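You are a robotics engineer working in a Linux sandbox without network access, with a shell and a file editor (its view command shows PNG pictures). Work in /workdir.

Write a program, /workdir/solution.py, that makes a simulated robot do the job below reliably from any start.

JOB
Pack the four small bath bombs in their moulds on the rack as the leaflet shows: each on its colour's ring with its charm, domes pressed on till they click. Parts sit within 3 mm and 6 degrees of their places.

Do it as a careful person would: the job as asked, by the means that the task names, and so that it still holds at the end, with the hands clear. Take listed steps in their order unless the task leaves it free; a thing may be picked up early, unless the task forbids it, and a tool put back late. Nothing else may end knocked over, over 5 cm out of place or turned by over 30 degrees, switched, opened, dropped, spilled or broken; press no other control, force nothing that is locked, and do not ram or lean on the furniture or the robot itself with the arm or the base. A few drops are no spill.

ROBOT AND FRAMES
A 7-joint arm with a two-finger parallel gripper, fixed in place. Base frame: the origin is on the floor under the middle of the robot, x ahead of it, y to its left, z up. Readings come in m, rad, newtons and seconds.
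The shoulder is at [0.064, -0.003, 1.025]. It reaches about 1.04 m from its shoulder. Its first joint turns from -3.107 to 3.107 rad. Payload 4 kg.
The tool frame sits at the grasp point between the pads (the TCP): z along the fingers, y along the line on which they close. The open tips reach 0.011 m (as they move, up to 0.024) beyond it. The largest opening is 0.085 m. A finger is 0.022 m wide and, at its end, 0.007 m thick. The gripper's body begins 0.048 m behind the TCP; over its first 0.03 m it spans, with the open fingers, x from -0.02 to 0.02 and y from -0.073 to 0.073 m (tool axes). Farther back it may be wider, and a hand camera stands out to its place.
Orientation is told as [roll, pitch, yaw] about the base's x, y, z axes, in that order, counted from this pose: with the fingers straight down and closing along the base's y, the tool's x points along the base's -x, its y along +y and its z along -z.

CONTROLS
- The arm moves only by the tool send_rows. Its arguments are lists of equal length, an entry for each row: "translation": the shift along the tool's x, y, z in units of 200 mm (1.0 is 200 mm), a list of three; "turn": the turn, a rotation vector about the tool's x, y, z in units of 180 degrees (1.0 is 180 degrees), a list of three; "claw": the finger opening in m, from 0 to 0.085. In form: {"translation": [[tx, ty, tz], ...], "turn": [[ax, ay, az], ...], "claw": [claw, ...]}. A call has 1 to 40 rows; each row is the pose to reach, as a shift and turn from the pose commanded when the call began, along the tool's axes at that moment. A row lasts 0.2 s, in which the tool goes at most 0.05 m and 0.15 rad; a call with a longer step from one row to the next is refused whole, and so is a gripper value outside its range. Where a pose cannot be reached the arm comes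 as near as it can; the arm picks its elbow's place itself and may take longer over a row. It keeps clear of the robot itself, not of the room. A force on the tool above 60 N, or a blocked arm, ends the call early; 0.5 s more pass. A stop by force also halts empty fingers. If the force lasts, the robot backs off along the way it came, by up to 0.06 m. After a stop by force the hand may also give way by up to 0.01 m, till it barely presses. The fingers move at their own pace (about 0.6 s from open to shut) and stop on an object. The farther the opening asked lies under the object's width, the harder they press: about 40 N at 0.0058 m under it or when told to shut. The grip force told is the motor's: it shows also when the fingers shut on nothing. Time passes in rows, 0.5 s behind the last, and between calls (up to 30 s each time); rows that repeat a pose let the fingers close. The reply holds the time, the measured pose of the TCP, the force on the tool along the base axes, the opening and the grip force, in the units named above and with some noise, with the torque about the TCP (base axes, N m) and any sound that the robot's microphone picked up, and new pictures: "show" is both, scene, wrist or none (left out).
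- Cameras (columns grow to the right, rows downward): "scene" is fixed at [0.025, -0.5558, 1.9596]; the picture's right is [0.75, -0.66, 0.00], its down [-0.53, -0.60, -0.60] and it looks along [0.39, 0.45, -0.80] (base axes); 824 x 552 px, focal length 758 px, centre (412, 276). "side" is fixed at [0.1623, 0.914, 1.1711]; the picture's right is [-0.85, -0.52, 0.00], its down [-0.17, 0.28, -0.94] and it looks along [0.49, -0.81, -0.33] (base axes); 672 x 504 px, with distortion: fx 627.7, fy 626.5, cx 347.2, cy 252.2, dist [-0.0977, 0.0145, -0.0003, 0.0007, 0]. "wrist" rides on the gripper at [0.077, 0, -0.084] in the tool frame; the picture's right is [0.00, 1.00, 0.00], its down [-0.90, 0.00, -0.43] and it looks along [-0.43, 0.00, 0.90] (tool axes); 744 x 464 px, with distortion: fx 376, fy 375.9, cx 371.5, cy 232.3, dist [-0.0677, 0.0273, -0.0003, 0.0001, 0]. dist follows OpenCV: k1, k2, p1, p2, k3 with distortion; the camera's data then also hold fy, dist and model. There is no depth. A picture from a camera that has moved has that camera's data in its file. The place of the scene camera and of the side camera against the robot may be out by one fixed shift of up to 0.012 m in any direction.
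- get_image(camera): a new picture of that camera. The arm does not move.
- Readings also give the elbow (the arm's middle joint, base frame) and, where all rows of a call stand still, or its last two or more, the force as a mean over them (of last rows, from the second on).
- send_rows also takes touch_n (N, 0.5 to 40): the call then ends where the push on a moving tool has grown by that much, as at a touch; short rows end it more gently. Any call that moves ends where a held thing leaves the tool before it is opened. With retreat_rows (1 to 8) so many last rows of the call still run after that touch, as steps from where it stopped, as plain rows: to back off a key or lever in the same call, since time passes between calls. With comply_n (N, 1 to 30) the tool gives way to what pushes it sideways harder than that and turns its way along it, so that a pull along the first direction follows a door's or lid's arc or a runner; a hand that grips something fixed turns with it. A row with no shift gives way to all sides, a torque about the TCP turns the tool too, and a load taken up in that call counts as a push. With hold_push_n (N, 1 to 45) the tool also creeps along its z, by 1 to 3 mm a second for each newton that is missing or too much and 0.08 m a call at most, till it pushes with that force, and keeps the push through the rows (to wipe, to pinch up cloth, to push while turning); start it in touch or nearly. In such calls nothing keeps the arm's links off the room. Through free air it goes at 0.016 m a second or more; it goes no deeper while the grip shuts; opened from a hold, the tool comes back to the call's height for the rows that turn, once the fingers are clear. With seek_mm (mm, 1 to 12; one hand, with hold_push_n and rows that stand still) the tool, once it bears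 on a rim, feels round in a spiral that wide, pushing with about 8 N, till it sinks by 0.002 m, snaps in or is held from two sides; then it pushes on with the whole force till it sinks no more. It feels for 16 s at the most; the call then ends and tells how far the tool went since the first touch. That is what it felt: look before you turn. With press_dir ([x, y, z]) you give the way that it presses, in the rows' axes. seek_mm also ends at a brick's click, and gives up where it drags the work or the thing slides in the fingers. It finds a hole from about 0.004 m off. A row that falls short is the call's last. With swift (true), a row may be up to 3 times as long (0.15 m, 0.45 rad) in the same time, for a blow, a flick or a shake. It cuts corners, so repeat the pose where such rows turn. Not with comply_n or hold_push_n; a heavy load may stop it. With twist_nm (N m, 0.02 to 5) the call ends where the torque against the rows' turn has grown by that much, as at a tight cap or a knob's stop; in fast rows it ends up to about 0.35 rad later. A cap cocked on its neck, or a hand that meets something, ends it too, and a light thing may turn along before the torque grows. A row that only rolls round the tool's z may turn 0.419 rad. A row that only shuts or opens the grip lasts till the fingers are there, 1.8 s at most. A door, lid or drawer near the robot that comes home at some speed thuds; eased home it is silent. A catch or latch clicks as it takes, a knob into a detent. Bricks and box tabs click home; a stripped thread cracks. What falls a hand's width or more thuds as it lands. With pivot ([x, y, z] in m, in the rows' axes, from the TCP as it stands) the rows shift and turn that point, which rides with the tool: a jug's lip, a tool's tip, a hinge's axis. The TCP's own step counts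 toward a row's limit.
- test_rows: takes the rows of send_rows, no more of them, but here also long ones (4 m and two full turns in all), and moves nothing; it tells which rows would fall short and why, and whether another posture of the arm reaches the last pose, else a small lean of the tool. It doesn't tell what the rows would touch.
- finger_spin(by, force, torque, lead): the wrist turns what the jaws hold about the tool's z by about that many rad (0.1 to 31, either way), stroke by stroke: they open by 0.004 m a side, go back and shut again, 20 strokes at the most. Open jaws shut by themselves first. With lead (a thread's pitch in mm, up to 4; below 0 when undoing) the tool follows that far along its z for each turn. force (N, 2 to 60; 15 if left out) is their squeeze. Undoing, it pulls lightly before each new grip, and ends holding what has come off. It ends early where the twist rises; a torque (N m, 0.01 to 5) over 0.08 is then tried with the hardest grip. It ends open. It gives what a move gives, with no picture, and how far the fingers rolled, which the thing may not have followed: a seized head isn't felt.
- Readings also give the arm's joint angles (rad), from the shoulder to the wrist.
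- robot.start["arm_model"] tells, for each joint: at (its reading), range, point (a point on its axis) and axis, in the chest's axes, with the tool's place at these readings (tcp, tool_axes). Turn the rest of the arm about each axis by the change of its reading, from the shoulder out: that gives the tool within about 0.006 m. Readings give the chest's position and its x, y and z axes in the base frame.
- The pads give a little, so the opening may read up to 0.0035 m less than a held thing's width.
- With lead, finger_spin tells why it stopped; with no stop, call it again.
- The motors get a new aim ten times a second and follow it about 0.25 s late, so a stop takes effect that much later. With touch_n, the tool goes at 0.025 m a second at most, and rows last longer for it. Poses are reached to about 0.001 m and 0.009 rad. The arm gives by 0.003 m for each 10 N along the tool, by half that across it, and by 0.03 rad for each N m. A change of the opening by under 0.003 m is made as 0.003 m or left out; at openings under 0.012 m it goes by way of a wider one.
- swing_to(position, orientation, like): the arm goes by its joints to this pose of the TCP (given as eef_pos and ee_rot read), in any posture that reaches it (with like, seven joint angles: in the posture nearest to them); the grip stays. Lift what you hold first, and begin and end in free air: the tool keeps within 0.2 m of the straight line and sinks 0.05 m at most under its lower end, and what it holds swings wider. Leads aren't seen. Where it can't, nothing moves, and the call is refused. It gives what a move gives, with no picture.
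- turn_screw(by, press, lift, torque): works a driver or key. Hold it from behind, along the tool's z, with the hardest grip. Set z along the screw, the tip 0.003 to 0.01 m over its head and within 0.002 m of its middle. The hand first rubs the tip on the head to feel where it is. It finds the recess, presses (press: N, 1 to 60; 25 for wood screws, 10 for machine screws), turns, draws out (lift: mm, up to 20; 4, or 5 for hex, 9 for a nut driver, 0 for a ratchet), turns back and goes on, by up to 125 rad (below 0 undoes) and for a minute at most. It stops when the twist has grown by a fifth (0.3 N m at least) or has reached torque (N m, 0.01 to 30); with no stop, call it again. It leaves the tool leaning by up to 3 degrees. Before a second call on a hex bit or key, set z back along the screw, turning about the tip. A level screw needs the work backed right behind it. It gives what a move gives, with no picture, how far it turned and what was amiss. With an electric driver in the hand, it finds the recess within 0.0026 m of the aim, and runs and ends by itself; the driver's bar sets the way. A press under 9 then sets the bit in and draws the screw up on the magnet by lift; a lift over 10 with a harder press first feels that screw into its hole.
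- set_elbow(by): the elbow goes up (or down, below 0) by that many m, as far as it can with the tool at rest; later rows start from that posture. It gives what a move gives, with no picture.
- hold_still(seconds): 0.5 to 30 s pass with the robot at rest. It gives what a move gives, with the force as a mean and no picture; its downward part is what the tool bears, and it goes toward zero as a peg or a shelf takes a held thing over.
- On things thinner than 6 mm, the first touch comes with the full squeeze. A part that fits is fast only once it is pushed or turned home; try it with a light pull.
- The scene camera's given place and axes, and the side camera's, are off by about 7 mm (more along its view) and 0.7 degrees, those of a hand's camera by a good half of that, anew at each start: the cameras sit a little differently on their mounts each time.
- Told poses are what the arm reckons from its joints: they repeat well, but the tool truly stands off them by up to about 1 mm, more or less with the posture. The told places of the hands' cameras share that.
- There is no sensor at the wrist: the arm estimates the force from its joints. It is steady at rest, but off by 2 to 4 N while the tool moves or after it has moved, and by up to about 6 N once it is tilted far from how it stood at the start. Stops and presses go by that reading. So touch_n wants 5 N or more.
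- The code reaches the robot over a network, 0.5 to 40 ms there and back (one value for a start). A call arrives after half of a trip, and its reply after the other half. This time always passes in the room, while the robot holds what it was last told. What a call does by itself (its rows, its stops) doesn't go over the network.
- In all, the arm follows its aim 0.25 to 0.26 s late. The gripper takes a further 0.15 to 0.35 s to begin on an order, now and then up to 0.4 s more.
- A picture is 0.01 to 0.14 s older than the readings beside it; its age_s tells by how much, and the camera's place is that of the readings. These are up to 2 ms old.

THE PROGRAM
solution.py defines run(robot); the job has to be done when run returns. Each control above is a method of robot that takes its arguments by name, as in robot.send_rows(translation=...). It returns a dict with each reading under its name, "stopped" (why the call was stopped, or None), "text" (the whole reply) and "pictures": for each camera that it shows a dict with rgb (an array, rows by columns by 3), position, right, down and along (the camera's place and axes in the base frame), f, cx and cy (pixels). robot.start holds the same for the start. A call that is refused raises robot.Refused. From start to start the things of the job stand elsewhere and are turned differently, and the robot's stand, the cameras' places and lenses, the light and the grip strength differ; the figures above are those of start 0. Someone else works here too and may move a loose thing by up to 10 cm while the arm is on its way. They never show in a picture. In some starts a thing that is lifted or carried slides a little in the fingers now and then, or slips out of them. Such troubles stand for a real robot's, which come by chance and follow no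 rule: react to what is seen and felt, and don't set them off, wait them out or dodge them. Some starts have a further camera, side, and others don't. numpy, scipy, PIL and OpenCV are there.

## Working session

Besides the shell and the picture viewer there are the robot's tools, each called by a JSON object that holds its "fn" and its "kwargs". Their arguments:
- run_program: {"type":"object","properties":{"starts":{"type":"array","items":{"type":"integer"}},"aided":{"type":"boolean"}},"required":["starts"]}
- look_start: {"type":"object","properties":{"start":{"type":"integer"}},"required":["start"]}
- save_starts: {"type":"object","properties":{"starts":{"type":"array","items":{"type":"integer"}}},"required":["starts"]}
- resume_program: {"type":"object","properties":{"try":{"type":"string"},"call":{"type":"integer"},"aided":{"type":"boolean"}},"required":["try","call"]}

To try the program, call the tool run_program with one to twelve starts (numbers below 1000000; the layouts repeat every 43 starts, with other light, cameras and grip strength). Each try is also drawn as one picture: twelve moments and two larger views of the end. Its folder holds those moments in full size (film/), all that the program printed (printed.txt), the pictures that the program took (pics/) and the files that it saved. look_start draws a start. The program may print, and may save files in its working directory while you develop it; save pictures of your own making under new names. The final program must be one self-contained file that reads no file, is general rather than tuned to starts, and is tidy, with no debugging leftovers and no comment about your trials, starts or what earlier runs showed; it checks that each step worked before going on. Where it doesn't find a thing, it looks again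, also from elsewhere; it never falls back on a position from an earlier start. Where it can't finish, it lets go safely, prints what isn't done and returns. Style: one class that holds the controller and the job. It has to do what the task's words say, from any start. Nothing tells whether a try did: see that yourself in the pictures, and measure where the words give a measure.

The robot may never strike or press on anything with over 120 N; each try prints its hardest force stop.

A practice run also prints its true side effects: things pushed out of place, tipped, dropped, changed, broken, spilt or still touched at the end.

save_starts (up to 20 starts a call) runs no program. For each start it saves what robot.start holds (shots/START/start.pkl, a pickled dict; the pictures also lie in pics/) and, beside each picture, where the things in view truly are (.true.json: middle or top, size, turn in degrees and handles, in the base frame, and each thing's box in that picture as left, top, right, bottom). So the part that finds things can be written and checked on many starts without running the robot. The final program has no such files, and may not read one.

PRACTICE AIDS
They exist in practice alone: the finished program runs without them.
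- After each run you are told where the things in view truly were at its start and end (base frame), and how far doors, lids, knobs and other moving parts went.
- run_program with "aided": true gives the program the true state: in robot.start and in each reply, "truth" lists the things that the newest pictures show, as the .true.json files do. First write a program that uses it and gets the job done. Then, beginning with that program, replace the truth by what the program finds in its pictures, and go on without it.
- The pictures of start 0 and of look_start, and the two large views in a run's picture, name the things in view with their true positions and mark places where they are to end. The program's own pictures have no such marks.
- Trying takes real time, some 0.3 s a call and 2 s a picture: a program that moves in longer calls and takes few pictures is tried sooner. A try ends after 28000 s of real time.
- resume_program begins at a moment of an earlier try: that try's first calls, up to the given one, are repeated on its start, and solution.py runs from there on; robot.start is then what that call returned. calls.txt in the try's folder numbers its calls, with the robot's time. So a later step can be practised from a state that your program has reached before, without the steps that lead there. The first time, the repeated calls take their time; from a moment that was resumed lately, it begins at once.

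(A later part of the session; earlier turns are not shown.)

{"fn": "run_program", "kwargs": {"starts": [303,306,308,310,312,314,316,319,320,322,327,330], "aided": false}}

```text
start 303: the program ran to its end; ended at 800 s after 385 calls; force stops 0; side effects: none; picture: runs/041_start303/film.png
truly, at the start (base frame, m): mould rack middle [0.728, -0.005, 0.749], turned 180.0 degrees; mould cup middle [0.619, -0.16, 0.758], turned -90.0 degrees; small pink bath ball middle [0.661, 0.223, 0.767], turned -90.0 degrees; red heart charm middle [0.577, 0.293, 0.755], turned -136.0 degrees; mould cup middle [0.619, -0.247, 0.758], turned -90.0 degrees; small yellow bath ball middle [0.661, 0.371, 0.767], turned -90.0 degrees; purple flower charm middle [0.595, 0.226, 0.756], turned -90.0 degrees; mould cup middle [0.619, -0.334, 0.758], turned -90.0 degrees; small green bath ball middle [0.661, 0.149, 0.767], turned -90.0 degrees; orange star charm middle [0.596, 0.362, 0.756], turned -90.0 degrees; mould cup middle [0.619, -0.421, 0.758], turned -90.0 degrees; small blue bath ball middle [0.661, 0.297, 0.767], turned -90.0 degrees; teal fish charm middle [0.595, 0.158, 0.756], turned -90.0 degrees; mould dome middle [0.705, -0.16, 0.769], turned -90.0 degrees; mould dome middle [0.705, -0.247, 0.769], turned -90.0 degrees; mould dome middle [0.705, -0.334, 0.769], turned -90.0 degrees
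truly, at the end (base frame, m): mould rack middle [0.628, 0.007, 0.749], turned -173.0 degrees; mould cup middle [0.677, -0.03, 0.765], turned 97.0 degrees; small pink bath ball middle [0.677, -0.03, 0.782], turned 157.0 degrees; red heart charm middle [0.677, -0.03, 0.806], turned -171.0 degrees; mould cup middle [0.666, 0.055, 0.765], turned 98.0 degrees; small yellow bath ball middle [0.591, -0.04, 0.782], turned 112.0 degrees; purple flower charm middle [0.592, -0.04, 0.806], turned -53.0 degrees; mould cup middle [0.591, -0.041, 0.765], turned 97.0 degrees; small green bath ball middle [0.666, 0.055, 0.782], turned 158.0 degrees; orange star charm middle [0.667, 0.056, 0.806], turned -100.0 degrees; mould cup middle [0.581, 0.045, 0.765], turned 67.0 degrees; small blue bath ball middle [0.581, 0.045, 0.782], turned -53.0 degrees; teal fish charm middle [0.581, 0.045, 0.806], turned -174.0 degrees; mould dome middle [0.677, -0.03, 0.797], turned 22.0 degrees; mould dome middle [0.666, 0.055, 0.797], turned -143.0 degrees; mould dome middle [0.591, -0.041, 0.797], turned -143.0 degrees
All four bath bombs are packed.

start 306: the program ran to its end; ended at 898 s after 420 calls; force stops 0; side effects: none; picture: runs/041_start306/film.png
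truly, at the start (base frame, m): mould rack middle [0.605, 0.05, 0.749], turned -90.0 degrees; mould cup middle [0.519, -0.11, 0.758], turned -90.0 degrees; small pink bath ball middle [0.543, 0.276, 0.767], turned -92.0 degrees; red heart charm middle [0.516, 0.508, 0.748], turned 0.0 degrees; mould cup middle [0.519, -0.197, 0.758], turned -90.0 degrees; small yellow bath ball middle [0.548, 0.424, 0.767], turned -92.0 degrees; purple flower charm middle [0.477, 0.282, 0.756], turned -92.0 degrees; mould cup middle [0.519, -0.284, 0.758], turned -90.0 degrees; small green bath ball middle [0.54, 0.202, 0.767], turned -92.0 degrees; orange star charm middle [0.483, 0.418, 0.756], turned -92.0 degrees; mould cup middle [0.519, -0.371, 0.758], turned -90.0 degrees; small blue bath ball middle [0.546, 0.35, 0.767], turned -92.0 degrees; teal fish charm middle [0.472, 0.182, 0.755], turned 111.0 degrees; mould dome middle [0.605, -0.11, 0.769], turned -90.0 degrees; mould dome middle [0.605, -0.197, 0.769], turned -90.0 degrees; mould dome middle [0.605, -0.284, 0.769], turned -90.0 degrees
truly, at the end (base frame, m): mould rack middle [0.605, 0.05, 0.749], turned -90.0 degrees; mould cup middle [0.648, 0.093, 0.765], turned -179.0 degrees; small pink bath ball middle [0.648, 0.093, 0.782], turned 103.0 degrees; red heart charm middle [0.648, 0.093, 0.806], turned -88.0 degrees; mould cup middle [0.649, 0.007, 0.765], turned 179.0 degrees; small yellow bath ball middle [0.648, 0.007, 0.782], turned -138.0 degrees; purple flower charm middle [0.648, 0.007, 0.806], turned -151.0 degrees; mould cup middle [0.563, 0.093, 0.765], turned 179.0 degrees; small green bath ball middle [0.563, 0.093, 0.782], turned -152.0 degrees; orange star charm middle [0.561, 0.093, 0.806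], turned 127.0 degrees; mould cup middle [0.563, 0.007, 0.765], turned -180.0 degrees; small blue bath ball middle [0.563, 0.008, 0.782], turned -167.0 degrees; teal fish charm middle [0.563, 0.008, 0.806], turned -89.0 degrees; mould dome middle [0.649, 0.007, 0.797], turned 149.0 degrees; mould dome middle [0.648, 0.093, 0.797], turned -90.0 degrees; mould dome middle [0.563, 0.007, 0.797], turned -75.0 degrees
All four bath bombs are packed.

start 308: the program ran to its end; ended at 824 s after 386 calls; force stops 0; side effects: none; picture: runs/041_start308/film.png
truly, at the start (base frame, m): mould rack middle [0.663, -0.055, 0.749], turned -92.0 degrees; mould cup middle [0.583, -0.213, 0.758], turned -89.0 degrees; small pink bath ball middle [0.611, 0.173, 0.767], turned -90.0 degrees; red heart charm middle [0.545, 0.244, 0.756], turned -90.0 degrees; mould cup middle [0.584, -0.3, 0.758], turned -89.0 degrees; small yellow bath ball middle [0.611, 0.321, 0.767], turned -90.0 degrees; purple flower charm middle [0.545, 0.176, 0.756], turned -90.0 degrees; mould cup middle [0.585, -0.387, 0.758], turned -89.0 degrees; small green bath ball middle [0.611, 0.099, 0.767], turned -90.0 degrees; orange star charm middle [0.555, 0.347, 0.752], turned 75.0 degrees; mould cup middle [0.584, -0.489, 0.758], turned -6.0 degrees; small blue bath ball middle [0.611, 0.247, 0.767], turned -90.0 degrees; teal fish charm middle [0.545, 0.108, 0.756], turned -90.0 degrees; mould dome middle [0.673, -0.196, 0.769], turned -173.0 degrees; mould dome middle [0.67, -0.299, 0.769], turned -89.0 degrees; mould dome middle [0.671, -0.386, 0.769], turned -89.0 degrees
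truly, at the end (base frame, m): mould rack middle [0.663, -0.055, 0.749], turned -92.0 degrees; mould cup middle [0.708, -0.013, 0.765], turned 179.0 degrees; small pink bath ball middle [0.707, -0.014, 0.782], turned 28.0 degrees; red heart charm middle [0.707, -0.014, 0.806], turned -91.0 degrees; mould cup middle [0.705, -0.1, 0.765], turned 179.0 degrees; small yellow bath ball middle [0.704, -0.1, 0.782], turned 29.0 degrees; purple flower charm middle [0.704, -0.1, 0.806], turned -32.0 degrees; mould cup middle [0.621, -0.01, 0.765], turned 180.0 degrees; small green bath ball middle [0.622, -0.01, 0.782], turned 103.0 degrees; orange star charm middle [0.623, -0.012, 0.806], turned -164.0 degrees; mould cup middle [0.619, -0.097, 0.765], turned -68.0 degrees; small blue bath ball middle [0.619, -0.096, 0.782], turned 103.0 degrees; teal fish charm middle [0.619, -0.097, 0.806], turned -89.0 degrees; mould dome middle [0.708, -0.013, 0.797], turned 110.0 degrees; mould dome middle [0.705, -0.1, 0.797], turned 74.0 degrees; mould dome middle [0.621, -0.01, 0.797], turned 104.0 degrees
All four bath bombs are packed.

start 310: the program ran to its end; ended at 798 s after 383 calls; force stops 0; side effects: none; picture: runs/041_start310/film.png
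truly, at the start (base frame, m): mould rack middle [0.759, 0.002, 0.749], turned -90.0 degrees; mould cup middle [0.654, -0.152, 0.758], turned -91.0 degrees; small pink bath ball middle [0.702, 0.234, 0.767], turned -94.0 degrees; red heart charm middle [0.64, 0.309, 0.756], turned -94.0 degrees; mould cup middle [0.652, -0.239, 0.758], turned -91.0 degrees; small yellow bath ball middle [0.711, 0.382, 0.767], turned -94.0 degrees; purple flower charm middle [0.636, 0.241, 0.756], turned -94.0 degrees; mould cup middle [0.649, -0.326, 0.758], turned -91.0 degrees; small green bath ball middle [0.697, 0.16, 0.767], turned -94.0 degrees; orange star charm middle [0.646, 0.377, 0.756], turned -94.0 degrees; mould cup middle [0.647, -0.413, 0.758], turned -91.0 degrees; small blue bath ball middle [0.706, 0.308, 0.767], turned -94.0 degrees; teal fish charm middle [0.632, 0.173, 0.756], turned -94.0 degrees; mould dome middle [0.74, -0.155, 0.769], turned -91.0 degrees; mould dome middle [0.738, -0.242, 0.769], turned -91.0 degrees; mould dome middle [0.735, -0.329, 0.769], turned -91.0 degrees
truly, at the end (base frame, m): mould rack middle [0.759, 0.002, 0.749], turned -90.0 degrees; mould cup middle [0.803, 0.045, 0.765], turned 58.0 degrees; small pink bath ball middle [0.802, 0.045, 0.782], turned -19.0 degrees; red heart charm middle [0.801, 0.045, 0.806], turned -90.0 degrees; mould cup middle [0.802, -0.041, 0.765], turned 148.0 degrees; small yellow bath ball middle [0.801, -0.041, 0.782], turned 175.0 degrees; purple flower charm middle [0.801, -0.041, 0.806], turned -31.0 degrees; mould cup middle [0.716, 0.045, 0.765], turned -173.0 degrees; small green bath ball middle [0.716, 0.046, 0.782], turned 102.0 degrees; orange star charm middle [0.717, 0.046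, 0.806], turned -90.0 degrees; mould cup middle [0.716, -0.04, 0.765], turned -152.0 degrees; small blue bath ball middle [0.716, -0.04, 0.782], turned -78.0 degrees; teal fish charm middle [0.716, -0.041, 0.806], turned -89.0 degrees; mould dome middle [0.803, 0.045, 0.797], turned -137.0 degrees; mould dome middle [0.802, -0.041, 0.797], turned -93.0 degrees; mould dome middle [0.716, 0.045, 0.797], turned 13.0 degrees
All four bath bombs are packed.

start 312: the program ran to its end; ended at 875 s after 391 calls; force stops 0; side effects: none; picture: runs/041_start312/film.png
truly, at the start (base frame, m): mould rack middle [0.561, 0.051, 0.749], turned -86.0 degrees; mould cup middle [0.469, -0.11, 0.758], turned -90.0 degrees; small pink bath ball middle [0.503, 0.285, 0.767], turned -89.0 degrees; red heart charm middle [0.418, 0.346, 0.755], turned -134.0 degrees; mould cup middle [0.469, -0.197, 0.758], turned -90.0 degrees; small yellow bath ball middle [0.501, 0.433, 0.767], turned -89.0 degrees; purple flower charm middle [0.437, 0.287, 0.756], turned -89.0 degrees; mould cup middle [0.469, -0.284, 0.758], turned -90.0 degrees; small green bath ball middle [0.505, 0.211, 0.767], turned -89.0 degrees; orange star charm middle [0.431, 0.455, 0.753], turned -112.0 degrees; mould cup middle [0.469, -0.371, 0.758], turned -90.0 degrees; small blue bath ball middle [0.502, 0.359, 0.767], turned -89.0 degrees; teal fish charm middle [0.423, 0.188, 0.752], turned -35.0 degrees; mould dome middle [0.555, -0.11, 0.769], turned -90.0 degrees; mould dome middle [0.555, -0.197, 0.769], turned -90.0 degrees; mould dome middle [0.555, -0.284, 0.769], turned -90.0 degrees
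truly, at the end (base frame, m): mould rack middle [0.562, 0.051, 0.749], turned -86.0 degrees; mould cup middle [0.608, 0.011, 0.765], turned 139.0 degrees; small pink bath ball middle [0.602, 0.096, 0.782], turned -130.0 degrees; red heart charm middle [0.602, 0.096, 0.806], turned -84.0 degrees; mould cup middle [0.602, 0.097, 0.765], turned 109.0 degrees; small yellow bath ball middle [0.608, 0.011, 0.782], turned 110.0 degrees; purple flower charm middle [0.607, 0.011, 0.806], turned 155.0 degrees; mould cup middle [0.522, 0.005, 0.765], turned -11.0 degrees; small green bath ball middle [0.517, 0.092, 0.782], turned 110.0 degrees; orange star charm middle [0.518, 0.091, 0.806], turned -86.0 degrees; mould cup middle [0.516, 0.092, 0.765], turned 4.0 degrees; small blue bath ball middle [0.522, 0.005, 0.782], turned 41.0 degrees; teal fish charm middle [0.523, 0.005, 0.806], turned -85.0 degrees; mould dome middle [0.608, 0.011, 0.797], turned -129.0 degrees; mould dome middle [0.602, 0.097, 0.797], turned -43.0 degrees; mould dome middle [0.522, 0.005, 0.797], turned -27.0 degrees
The yellow ball slipped out of the fingers.
All four bath bombs are packed.

start 314: the program ran to its end; ended at 945 s after 425 calls; force stops 0; side effects: none; picture: runs/041_start314/film.png
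truly, at the start (base frame, m): mould rack middle [0.604, -0.094, 0.749], turned -90.0 degrees; mould cup middle [0.532, -0.251, 0.758], turned -92.0 degrees; small pink bath ball middle [0.561, 0.123, 0.767], turned -90.0 degrees; red heart charm middle [0.493, 0.359, 0.748], turned -6.0 degrees; mould cup middle [0.528, -0.338, 0.758], turned -92.0 degrees; small yellow bath ball middle [0.561, 0.271, 0.767], turned -90.0 degrees; purple flower charm middle [0.475, 0.178, 0.759], turned -54.0 degrees; mould cup middle [0.525, -0.424, 0.758], turned -92.0 degrees; small green bath ball middle [0.561, 0.049, 0.767], turned -90.0 degrees; orange star charm middle [0.496, 0.262, 0.756], turned -90.0 degrees; mould cup middle [0.497, -0.51, 0.758], turned -15.0 degrees; small blue bath ball middle [0.561, 0.197, 0.767], turned -90.0 degrees; teal fish charm middle [0.495, 0.058, 0.756], turned -90.0 degrees; mould dome middle [0.61, -0.246, 0.769], turned -103.0 degrees; mould dome middle [0.614, -0.341, 0.769], turned -92.0 degrees; mould dome middle [0.61, -0.428, 0.769], turned -92.0 degrees
truly, at the end (base frame, m): mould rack middle [0.604, -0.094, 0.749], turned -90.0 degrees; mould cup middle [0.647, -0.051, 0.765], turned 148.0 degrees; small pink bath ball middle [0.646, -0.051, 0.782], turned 30.0 degrees; red heart charm middle [0.645, -0.051, 0.806], turned -89.0 degrees; mould cup middle [0.647, -0.137, 0.765], turned 178.0 degrees; small yellow bath ball middle [0.647, -0.137, 0.782], turned 30.0 degrees; purple flower charm middle [0.647, -0.137, 0.806], turned -30.0 degrees; mould cup middle [0.561, -0.051, 0.765], turned 178.0 degrees; small green bath ball middle [0.562, -0.051, 0.782], turned 31.0 degrees; orange star charm middle [0.562, -0.052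, 0.806], turned -161.0 degrees; mould cup middle [0.56, -0.137, 0.765], turned -105.0 degrees; small blue bath ball middle [0.56, -0.137, 0.782], turned -120.0 degrees; teal fish charm middle [0.56, -0.137, 0.806], turned -88.0 degrees; mould dome middle [0.647, -0.051, 0.797], turned -148.0 degrees; mould dome middle [0.647, -0.137, 0.797], turned 27.0 degrees; mould dome middle [0.561, -0.051, 0.797], turned -18.0 degrees
All four bath bombs are packed.

start 316: the program ran to its end; ended at 910 s after 416 calls; force stops 0; side effects: none; picture: runs/041_start316/film.png
truly, at the start (base frame, m): mould rack middle [0.667, -0.003, 0.749], turned -94.0 degrees; mould cup middle [0.569, -0.16, 0.758], turned -90.0 degrees; small pink bath ball middle [0.611, 0.223, 0.767], turned -90.0 degrees; red heart charm middle [0.526, 0.285, 0.759], turned -38.0 degrees; mould cup middle [0.569, -0.247, 0.758], turned -90.0 degrees; small yellow bath ball middle [0.611, 0.371, 0.767], turned -90.0 degrees; purple flower charm middle [0.545, 0.226, 0.756], turned -90.0 degrees; mould cup middle [0.569, -0.334, 0.758], turned -90.0 degrees; small green bath ball middle [0.611, 0.149, 0.767], turned -90.0 degrees; orange star charm middle [0.546, 0.362, 0.756], turned -90.0 degrees; mould cup middle [0.569, -0.421, 0.758], turned -90.0 degrees; small blue bath ball middle [0.611, 0.297, 0.767], turned -90.0 degrees; teal fish charm middle [0.56, 0.124, 0.752], turned -163.0 degrees; mould dome middle [0.655, -0.16, 0.769], turned -90.0 degrees; mould dome middle [0.655, -0.247, 0.769], turned -90.0 degrees; mould dome middle [0.643, -0.336, 0.769], turned 1.0 degrees
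truly, at the end (base frame, m): mould rack middle [0.667, -0.003, 0.749], turned -94.0 degrees; mould cup middle [0.714, 0.037, 0.765], turned 176.0 degrees; small pink bath ball middle [0.713, 0.037, 0.782], turned 26.0 degrees; red heart charm middle [0.712, 0.037, 0.806], turned -94.0 degrees; mould cup middle [0.707, -0.05, 0.765], turned 176.0 degrees; small yellow bath ball middle [0.706, -0.05, 0.782], turned 26.0 degrees; purple flower charm middle [0.706, -0.05, 0.806], turned 145.0 degrees; mould cup middle [0.627, 0.042, 0.765], turned 175.0 degrees; small green bath ball middle [0.628, 0.042, 0.782], turned 101.0 degrees; orange star charm middle [0.628, 0.041, 0.806], turned 121.0 degrees; mould cup middle [0.621, -0.043, 0.765], turned 175.0 degrees; small blue bath ball middle [0.622, -0.044, 0.782], turned 101.0 degrees; teal fish charm middle [0.622, -0.044, 0.806], turned -92.0 degrees; mould dome middle [0.714, 0.037, 0.797], turned 101.0 degrees; mould dome middle [0.707, -0.05, 0.797], turned 116.0 degrees; mould dome middle [0.627, 0.042, 0.797], turned -78.0 degrees
All four bath bombs are packed.

start 319: the program ran to its end; ended at 997 s after 448 calls; force stops 0; side effects: none; picture: runs/041_start319/film.png
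truly, at the start (base frame, m): mould rack middle [0.642, -0.053, 0.749], turned -91.0 degrees; mould cup middle [0.569, -0.21, 0.758], turned -90.0 degrees; small pink bath ball middle [0.611, 0.173, 0.767], turned -90.0 degrees; red heart charm middle [0.58, 0.328, 0.755], turned -82.0 degrees; mould cup middle [0.544, -0.293, 0.758], turned 44.0 degrees; small yellow bath ball middle [0.611, 0.321, 0.767], turned -90.0 degrees; purple flower charm middle [0.525, 0.189, 0.759], turned 3.0 degrees; mould cup middle [0.569, -0.384, 0.758], turned -90.0 degrees; small green bath ball middle [0.611, 0.099, 0.767], turned -90.0 degrees; orange star charm middle [0.551, 0.382, 0.752], turned 176.0 degrees; mould cup middle [0.569, -0.471, 0.758], turned -90.0 degrees; small blue bath ball middle [0.611, 0.247, 0.767], turned -90.0 degrees; teal fish charm middle [0.545, 0.108, 0.756], turned -90.0 degrees; mould dome middle [0.655, -0.21, 0.769], turned -90.0 degrees; mould dome middle [0.655, -0.297, 0.769], turned -90.0 degrees; mould dome middle [0.655, -0.384, 0.769], turned -90.0 degrees
truly, at the end (base frame, m): mould rack middle [0.642, -0.053, 0.749], turned -91.0 degrees; mould cup middle [0.686, -0.011, 0.765], turned 149.0 degrees; small pink bath ball middle [0.686, -0.011, 0.782], turned 104.0 degrees; red heart charm middle [0.685, -0.011, 0.806], turned -90.0 degrees; mould cup middle [0.685, -0.097, 0.765], turned -47.0 degrees; small yellow bath ball middle [0.684, -0.097, 0.782], turned 119.0 degrees; purple flower charm middle [0.684, -0.097, 0.806], turned -31.0 degrees; mould cup middle [0.6, -0.009, 0.765], turned 179.0 degrees; small green bath ball middle [0.6, -0.009, 0.782], turned 29.0 degrees; orange star charm middle [0.601, -0.008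, 0.806], turned -19.0 degrees; mould cup middle [0.598, -0.095, 0.765], turned 179.0 degrees; small blue bath ball middle [0.599, -0.094, 0.782], turned 105.0 degrees; teal fish charm middle [0.599, -0.094, 0.806], turned -92.0 degrees; mould dome middle [0.686, -0.011, 0.797], turned 29.0 degrees; mould dome middle [0.685, -0.097, 0.797], turned 179.0 degrees; mould dome middle [0.6, -0.009, 0.797], turned -16.0 degrees
All four bath bombs are packed.

start 320: the program ran to its end; ended at 949 s after 435 calls; force stops 0; side effects: none; picture: runs/041_start320/film.png
truly, at the start (base frame, m): mould rack middle [0.668, -0.098, 0.749], turned -94.0 degrees; mould cup middle [0.551, -0.258, 0.758], turned -89.0 degrees; small pink bath ball middle [0.6, 0.136, 0.767], turned -90.0 degrees; red heart charm middle [0.534, 0.208, 0.756], turned -90.0 degrees; mould cup middle [0.553, -0.345, 0.758], turned -89.0 degrees; small yellow bath ball middle [0.601, 0.284, 0.767], turned -90.0 degrees; purple flower charm middle [0.534, 0.14, 0.756], turned -90.0 degrees; mould cup middle [0.536, -0.432, 0.758], turned 9.0 degrees; small green bath ball middle [0.6, 0.062, 0.767], turned -90.0 degrees; orange star charm middle [0.536, 0.276, 0.756], turned -90.0 degrees; mould cup middle [0.564, -0.539, 0.758], turned 114.0 degrees; small blue bath ball middle [0.601, 0.21, 0.767], turned -90.0 degrees; teal fish charm middle [0.57, 0.079, 0.752], turned 84.0 degrees; mould dome middle [0.637, -0.256, 0.769], turned -89.0 degrees; mould dome middle [0.639, -0.343, 0.769], turned -89.0 degrees; mould dome middle [0.641, -0.43, 0.769], turned -89.0 degrees
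truly, at the end (base frame, m): mould rack middle [0.626, -0.104, 0.749], turned -101.0 degrees; mould cup middle [0.676, -0.07, 0.765], turned 170.0 degrees; small pink bath ball middle [0.677, -0.07, 0.782], turned 18.0 degrees; red heart charm middle [0.677, -0.071, 0.806], turned -102.0 degrees; mould cup middle [0.661, -0.155, 0.765], turned 171.0 degrees; small yellow bath ball middle [0.661, -0.155, 0.782], turned -41.0 degrees; purple flower charm middle [0.661, -0.155, 0.806], turned 140.0 degrees; mould cup middle [0.593, -0.055, 0.765], turned -92.0 degrees; small green bath ball middle [0.592, -0.055, 0.782], turned -38.0 degrees; orange star charm middle [0.593, -0.054, 0.806], turned -29.0 degrees; mould cup middle [0.577, -0.139, 0.765], turned 44.0 degrees; small blue bath ball middle [0.576, -0.139, 0.782], turned -56.0 degrees; teal fish charm middle [0.576, -0.139, 0.806], turned -100.0 degrees; mould dome middle [0.676, -0.07, 0.797], turned -128.0 degrees; mould dome middle [0.577, -0.139, 0.797], turned 20.0 degrees; mould dome middle [0.661, -0.155, 0.797], turned 84.0 degrees
All four bath bombs are packed.

start 322: the program ran to its end; ended at 934 s after 417 calls; force stops 0; side effects: none; picture: runs/041_start322/film.png
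truly, at the start (base frame, m): mould rack middle [0.667, -0.052, 0.749], turned -89.0 degrees; mould cup middle [0.569, -0.21, 0.758], turned -90.0 degrees; small pink bath ball middle [0.606, 0.184, 0.767], turned -89.0 degrees; red heart charm middle [0.554, 0.358, 0.755], turned -156.0 degrees; mould cup middle [0.569, -0.297, 0.758], turned -90.0 degrees; small yellow bath ball middle [0.603, 0.332, 0.767], turned -89.0 degrees; purple flower charm middle [0.54, 0.186, 0.756], turned -89.0 degrees; mould cup middle [0.569, -0.384, 0.758], turned -90.0 degrees; small green bath ball middle [0.607, 0.11, 0.767], turned -89.0 degrees; orange star charm middle [0.52, 0.324, 0.755], turned -169.0 degrees; mould cup middle [0.569, -0.471, 0.758], turned -90.0 degrees; small blue bath ball middle [0.604, 0.258, 0.767], turned -89.0 degrees; teal fish charm middle [0.523, 0.136, 0.755], turned 40.0 degrees; mould dome middle [0.655, -0.21, 0.769], turned -90.0 degrees; mould dome middle [0.655, -0.297, 0.769], turned -90.0 degrees; mould dome middle [0.655, -0.384, 0.769], turned -90.0 degrees
truly, at the end (base frame, m): mould rack middle [0.667, -0.052, 0.749], turned -89.0 degrees; mould cup middle [0.712, -0.094, 0.765], turned -178.0 degrees; small pink bath ball middle [0.709, -0.007, 0.782], turned 166.0 degrees; red heart charm middle [0.709, -0.007, 0.806], turned -89.0 degrees; mould cup middle [0.71, -0.008, 0.765], turned 166.0 degrees; small yellow bath ball middle [0.712, -0.095, 0.782], turned 107.0 degrees; purple flower charm middle [0.712, -0.095, 0.806], turned 151.0 degrees; mould cup middle [0.625, -0.096, 0.765], turned -180.0 degrees; small green bath ball middle [0.624, -0.01, 0.782], turned 32.0 degrees; orange star charm middle [0.626, -0.01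, 0.806], turned -89.0 degrees; mould cup middle [0.624, -0.01, 0.765], turned -179.0 degrees; small blue bath ball middle [0.625, -0.095, 0.782], turned 107.0 degrees; teal fish charm middle [0.625, -0.095, 0.806], turned -89.0 degrees; mould dome middle [0.712, -0.094, 0.797], turned 75.0 degrees; mould dome middle [0.71, -0.008, 0.797], turned 93.0 degrees; mould dome middle [0.625, -0.096, 0.797], turned -28.0 degrees
All four bath bombs are packed.

start 327: the program ran to its end; ended at 924 s after 414 calls; force stops 0; side effects: none; picture: runs/041_start327/film.png
truly, at the start (base frame, m): mould rack middle [0.705, 0.0, 0.749], turned -90.0 degrees; mould cup middle [0.626, -0.156, 0.758], turned -90.0 degrees; small pink bath ball middle [0.654, 0.223, 0.767], turned -90.0 degrees; red heart charm middle [0.587, 0.294, 0.756], turned -90.0 degrees; mould cup middle [0.626, -0.243, 0.758], turned -90.0 degrees; small yellow bath ball middle [0.653, 0.371, 0.767], turned -90.0 degrees; purple flower charm middle [0.597, 0.409, 0.759], turned -9.0 degrees; mould cup middle [0.626, -0.33, 0.758], turned -90.0 degrees; small green bath ball middle [0.655, 0.149, 0.767], turned -90.0 degrees; orange star charm middle [0.589, 0.362, 0.756], turned -90.0 degrees; mould cup middle [0.609, -0.411, 0.758], turned -112.0 degrees; small blue bath ball middle [0.654, 0.297, 0.767], turned -90.0 degrees; teal fish charm middle [0.623, 0.228, 0.752], turned -85.0 degrees; mould dome middle [0.712, -0.156, 0.769], turned -90.0 degrees; mould dome middle [0.712, -0.243, 0.769], turned -90.0 degrees; mould dome middle [0.712, -0.33, 0.769], turned -90.0 degrees
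truly, at the end (base frame, m): mould rack middle [0.705, 0.0, 0.749], turned -90.0 degrees; mould cup middle [0.749, -0.043, 0.765], turned -177.0 degrees; small pink bath ball middle [0.749, 0.042, 0.782], turned 31.0 degrees; red heart charm middle [0.748, 0.043, 0.806], turned -89.0 degrees; mould cup middle [0.749, 0.043, 0.765], turned 165.0 degrees; small yellow bath ball middle [0.749, -0.043, 0.782], turned 29.0 degrees; purple flower charm middle [0.749, -0.043, 0.806], turned 91.0 degrees; mould cup middle [0.662, -0.043, 0.765], turned 179.0 degrees; small green bath ball middle [0.662, 0.043, 0.782], turned 30.0 degrees; orange star charm middle [0.661, 0.043, 0.806], turned 125.0 degrees; mould cup middle [0.663, 0.043, 0.765], turned 158.0 degrees; small blue bath ball middle [0.663, -0.043, 0.782], turned 105.0 degrees; teal fish charm middle [0.663, -0.043, 0.806], turned -91.0 degrees; mould dome middle [0.663, 0.043, 0.797], turned 13.0 degrees; mould dome middle [0.749, -0.043, 0.797], turned -105.0 degrees; mould dome middle [0.749, 0.043, 0.797], turned -150.0 degrees
All four bath bombs are packed.

start 330: the program ran to its end; ended at 1053 s after 425 calls; force stops 0; side effects: none; picture: runs/041_start330/film.png
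truly, at the start (base frame, m): mould rack middle [0.555, -0.1, 0.749], turned -90.0 degrees; mould cup middle [0.461, -0.253, 0.758], turned -91.0 degrees; small pink bath ball middle [0.511, 0.123, 0.767], turned -90.0 degrees; red heart charm middle [0.426, 0.072, 0.759], turned -103.0 degrees; mould cup middle [0.46, -0.34, 0.758], turned -91.0 degrees; small yellow bath ball middle [0.511, 0.271, 0.767], turned -90.0 degrees; purple flower charm middle [0.445, 0.126, 0.756], turned -90.0 degrees; mould cup middle [0.458, -0.427, 0.758], turned -91.0 degrees; small green bath ball middle [0.511, 0.049, 0.767], turned -90.0 degrees; orange star charm middle [0.425, 0.263, 0.759], turned 140.0 degrees; mould cup middle [0.457, -0.514, 0.758], turned -91.0 degrees; small blue bath ball middle [0.511, 0.197, 0.767], turned -90.0 degrees; teal fish charm middle [0.45, 0.293, 0.752], turned -2.0 degrees; mould dome middle [0.547, -0.254, 0.769], turned -91.0 degrees; mould dome middle [0.546, -0.341, 0.769], turned -91.0 degrees; mould dome middle [0.544, -0.428, 0.769], turned -91.0 degrees
truly, at the end (base frame, m): mould rack middle [0.555, -0.1, 0.749], turned -90.0 degrees; mould cup middle [0.598, -0.144, 0.765], turned 179.0 degrees; small pink bath ball middle [0.599, -0.057, 0.782], turned 104.0 degrees; red heart charm middle [0.599, -0.057, 0.806], turned -92.0 degrees; mould cup middle [0.598, -0.057, 0.765], turned -176.0 degrees; small yellow bath ball middle [0.598, -0.143, 0.782], turned 105.0 degrees; purple flower charm middle [0.598, -0.143, 0.806], turned 90.0 degrees; mould cup middle [0.513, -0.144, 0.765], turned 180.0 degrees; small green bath ball middle [0.513, -0.056, 0.782], turned 105.0 degrees; orange star charm middle [0.513, -0.056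, 0.806], turned -20.0 degrees; mould cup middle [0.513, -0.057, 0.765], turned 14.0 degrees; small blue bath ball middle [0.513, -0.144, 0.782], turned 31.0 degrees; teal fish charm middle [0.513, -0.143, 0.806], turned -88.0 degrees; mould dome middle [0.598, -0.144, 0.797], turned -152.0 degrees; mould dome middle [0.598, -0.057, 0.797], turned 89.0 degrees; mould dome middle [0.513, -0.144, 0.797], turned 60.0 degrees
All four bath bombs are packed.
```

```bash
cd /workdir && cat > tmp/ends041.txt <<'E'
303 628 7 -173|677 -30 666 55 591 -41 581 45|677 -30 591 -40 666 55 581 45|677 -30 -171 592 -40 -53 667 56 -100 581 45 -174|677 -30 797 666 55 797 591 -41 797
306 605 50 -90|648 93 649 7 563 93 563 7|648 93 648 7 563 93 563 8|648 93 -88 648 7 -151 561 93 127 563 8 -89|649 7 797 648 93 797 563 7 797
308 663 -55 -92|708 -13 705 -100 621 -10 619 -97|707 -14 704 -100 622 -10 619 -96|707 -14 -91 704 -100 -32 623 -12 -164 619 -97 -89|708 -13 797 705 -100 797 621 -10 797
310 759 2 -90|803 45 802 -41 716 45 716 -40|802 45 801 -41 716 46 716 -40|801 45 -90 801 -41 -31 717 46 -90 716 -41 -89|803 45 797 802 -41 797 716 45 797
312 562 51 -86|608 11 602 97 522 5 516 92|602 96 608 11 517 92 522 5|602 96 -84 607 11 155 518 91 -86 523 5 -85|608 11 797 602 97 797 522 5 797
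314 604 -94 -90|647 -51 647 -137 561 -51 560 -137|646 -51 647 -137 562 -51 560 -137|645 -51 -89 647 -137 -30 562 -52 -161 560 -137 -88|647 -51 797 647 -137 797 561 -51 797
316 667 -3 -94|714 37 707 -50 627 42 621 -43|713 37 706 -50 628 42 622 -44|712 37 -94 706 -50 145 628 41 121 622 -44 -92|714 37 797 707 -50 797 627 42 797
319 642 -53 -91|686 -11 685 -97 600 -9 598 -95|686 -11 684 -97 600 -9 599 -94|685 -11 -90 684 -97 -31 601 -8 -19 599 -94 -92|686 -11 797 685 -97 797 600 -9 797
320 626 -104 -101|676 -70 661 -155 593 -55 577 -139|677 -70 661 -155 592 -55 576 -139|677 -71 -102 661 -155 140 593 -54 -29 576 -139 -100|676 -70 797 577 -139 797 661 -155 797
322 667 -52 -89|712 -94 710 -8 625 -96 624 -10|709 -7 712 -95 624 -10 625 -95|709 -7 -89 712 -95 151 626 -10 -89 625 -95 -89|712 -94 797 710 -8 797 625 -96 797
327 705 0 -90|749 -43 749 43 662 -43 663 43|749 42 749 -43 662 43 663 -43|748 43 -89 749 -43 91 661 43 125 663 -43 -91|663 43 797 749 -43 797 749 43 797
330 555 -100 -90|598 -144 598 -57 513 -144 513 -57|599 -57 598 -143 513 -56 513 -144|599 -57 -92 598 -143 90 513 -56 -20 513 -143 -88|598 -144 797 598 -57 797 513 -144 797
E
python -m tmp.judge < tmp/ends041.txt; ls runs/041_start303 runs/041_start303/film; head -5 runs/041_start303/calls.txt; for d in runs/041_*; do echo $d $(grep -ciE "snap|click" $d/calls.txt) $(grep -ciE "thud" $d/calls.txt) "$(cat $d/printed.txt | tr '\n' ' ')"; done
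```

```text
303 OK  cup 1.2 ball 1.2 dome 1.2 charms [1.2 1.7 1.3 1.1] (star box middle 1.9) turn [ 2.  0.  1. -1.]
306 OK  cup 1.0 ball 1.4 dome 1.0 charms [0.  0.  0.7 1.4] (star box middle 1.0) turn [ 2. -1.  1.  1.]
308 OK  cup 0.7 ball 0.7 dome 0.7 charms [0.7 0.7 1.2 0.7] (star box middle 2.1) turn [1. 0. 0. 3.]
310 OK  cup 1.0 ball 1.0 dome 1.0 charms [1. 1. 1. 0.] (star box middle 1.4) turn [ 0. -1.  0.  1.]
312 OK  cup 1.1 ball 1.4 dome 0.1 charms [0.9 0.9 0.7 0.9] (star box middle 1.9) turn [2. 1. 0. 1.]
314 OK  cup 1.0 ball 1.0 dome 0.0 charms [2.  0.  0.6 1. ] (star box middle 1.4) turn [1. 0. 1. 2.]
316 OK  cup 1.1 ball 1.4 dome 1.1 charms [0.9 1.4 2.3 1.4] (star box middle 2.1) turn [ 0. -1. -1.  2.]
319 OK  cup 0.8 ball 1.4 dome 0.8 charms [0.8 0.4 0.9 1.4] (star box middle 1.8) turn [ 1.  0.  0. -1.]
320 OK  cup 1.7 ball 1.4 dome 1.7 charms [1.2 1.2 1.5 1.1] (star box middle 1.1) turn [-1.  1.  0.  1.]
322 OK  cup 1.3 ball 1.5 dome 1.3 charms [1.3 1.5 1.6 0.8] (star box middle 2.8) turn [0. 0. 0. 0.]
327 OK  cup 1.0 ball 1.4 dome 1.0 charms [0.  1.  0.7 1. ] (star box middle 1.0) turn [ 1.  1. -1. -1.]
330 OK  cup 1.4 ball 1.4 dome 1.4 charms [1.  0.  0.6 1. ] (star box middle 1.4) turn [-2.  0. -2.  2.]
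runs/041_start303:
calls.txt
film
film.png
pics
printed.txt
solution.py

runs/041_start303/film:
00_0s.png
01_29s.png
02_87s.png
03_113s.png
04_148s.png
05_189s.png
06_269s.png
07_333s.png
08_416s.png
09_519s.png
10_714s.png
11_800s.png
1 1.0 s send_rows
2 1.9 s send_rows
3 4.8 s swing_to
4 6.7 s send_rows
5 7.4 s send_rows
runs/041_start303 0 0 All four bath bombs are packed. 
runs/041_start306 0 0 All four bath bombs are packed. 
runs/041_start308 0 0 All four bath bombs are packed. 
runs/041_start310 0 0 All four bath bombs are packed. 
runs/041_start312 0 0 The yellow ball slipped out of the fingers. All four bath bombs are packed. 
runs/041_start314 0 0 All four bath bombs are packed. 
runs/041_start316 0 0 All four bath bombs are packed. 
runs/041_start319 0 0 All four bath bombs are packed. 
runs/041_start320 0 0 All four bath bombs are packed. 
runs/041_start322 0 0 All four bath bombs are packed. 
runs/041_start327 0 0 All four bath bombs are packed. 
runs/041_start330 0 0 All four bath bombs are packed. 
```

View /workdir/runs/041_start303/film.png

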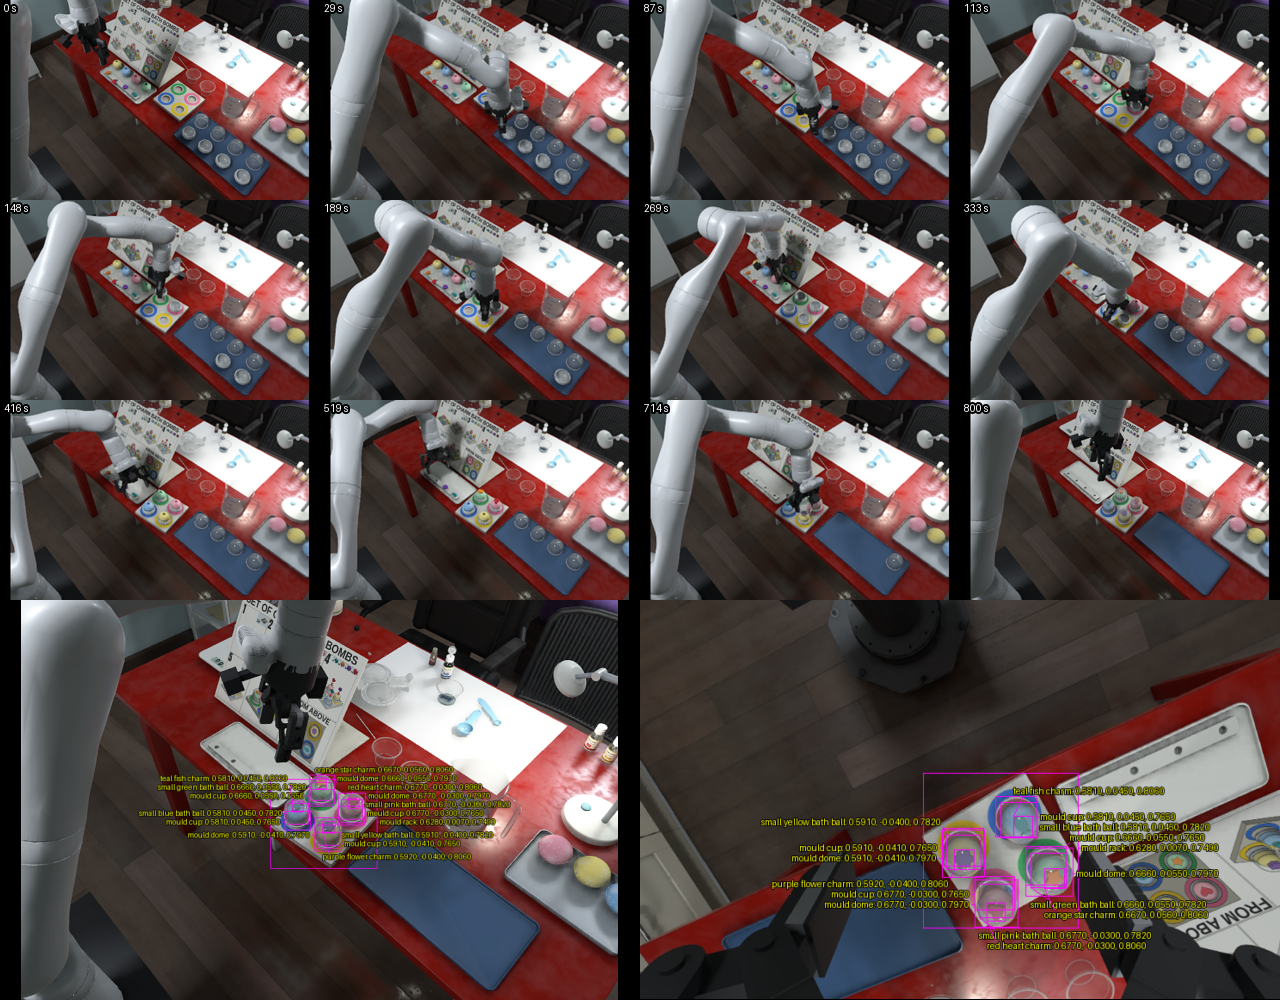

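```bash
cd /workdir && ls runs/041_start303/pics | tail -6; python - <<'E'
import glob, cv2, numpy as np
tiles=[]
for d in sorted(glob.glob('runs/041_start*')):
    f=sorted(glob.glob(d+'/film/*.png'))[-1]
    im=cv2.imread(f); print(f, im.shape)
    t=cv2.resize(im,(480,int(480*im.shape[0]/im.shape[1])))
    t=cv2.resize(im,(480,320),interpolation=cv2.INTER_AREA)
    cv2.putText(t,d[-3:],(5,22),0,0.8,(0,255,255),2); tiles.append(t)
cv2.imwrite('tmp/ends041.png',np.vstack([np.hstack(tiles[i:i+4]) for i in range(0,12,4)]))
E
```

```text
410_wrist.json
410_wrist.png
414_wrist.json
414_wrist.png
422_wrist.json
422_wrist.png
runs/041_start303/film/11_800s.png (400, 640, 3)
runs/041_start306/film/11_898s.png (400, 640, 3)
runs/041_start308/film/11_824s.png (400, 640, 3)
runs/041_start310/film/11_798s.png (400, 640, 3)
runs/041_start312/film/11_875s.png (400, 640, 3)
runs/041_start314/film/11_945s.png (400, 640, 3)
runs/041_start316/film/11_910s.png (400, 640, 3)
runs/041_start319/film/11_997s.png (400, 640, 3)
runs/041_start320/film/11_949s.png (400, 640, 3)
runs/041_start322/film/11_934s.png (400, 640, 3)
runs/041_start327/film/11_924s.png (400, 640, 3)
runs/041_start330/film/11_1053s.png (400, 640, 3)
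```

```bash
cd /workdir && python - <<'E'
import glob, cv2, numpy as np
tiles=[]
for d in sorted(glob.glob('runs/041_start*')):
    im=cv2.imread(sorted(glob.glob(d+'/film/*.png'))[-1])
    hsv=cv2.cvtColor(im,cv2.COLOR_BGR2HSV)
    m=((hsv[...,0]>55)&(hsv[...,0]<85)&(hsv[...,1]>70)&(hsv[...,2]>50)).astype(np.uint8)
    n,l,s,c=cv2.connectedComponentsWithStats(cv2.dilate(m,np.ones((3,3))))
    x,y=c[1+s[1:,4].argmax()].astype(int)
    p=cv2.copyMakeBorder(im,100,100,100,100,0)
    t=cv2.resize(p[y+100-65:y+100+65,x+100-65:x+100+95],(480,390),interpolation=cv2.INTER_CUBIC)
    cv2.putText(t,d[-3:],(5,22),0,0.8,(0,255,255),2); tiles.append(t)
cv2.imwrite('tmp/ends041z.png',np.vstack([np.hstack(tiles[i:i+4]) for i in range(0,12,4)]))
E
```

```text
(no output)
```

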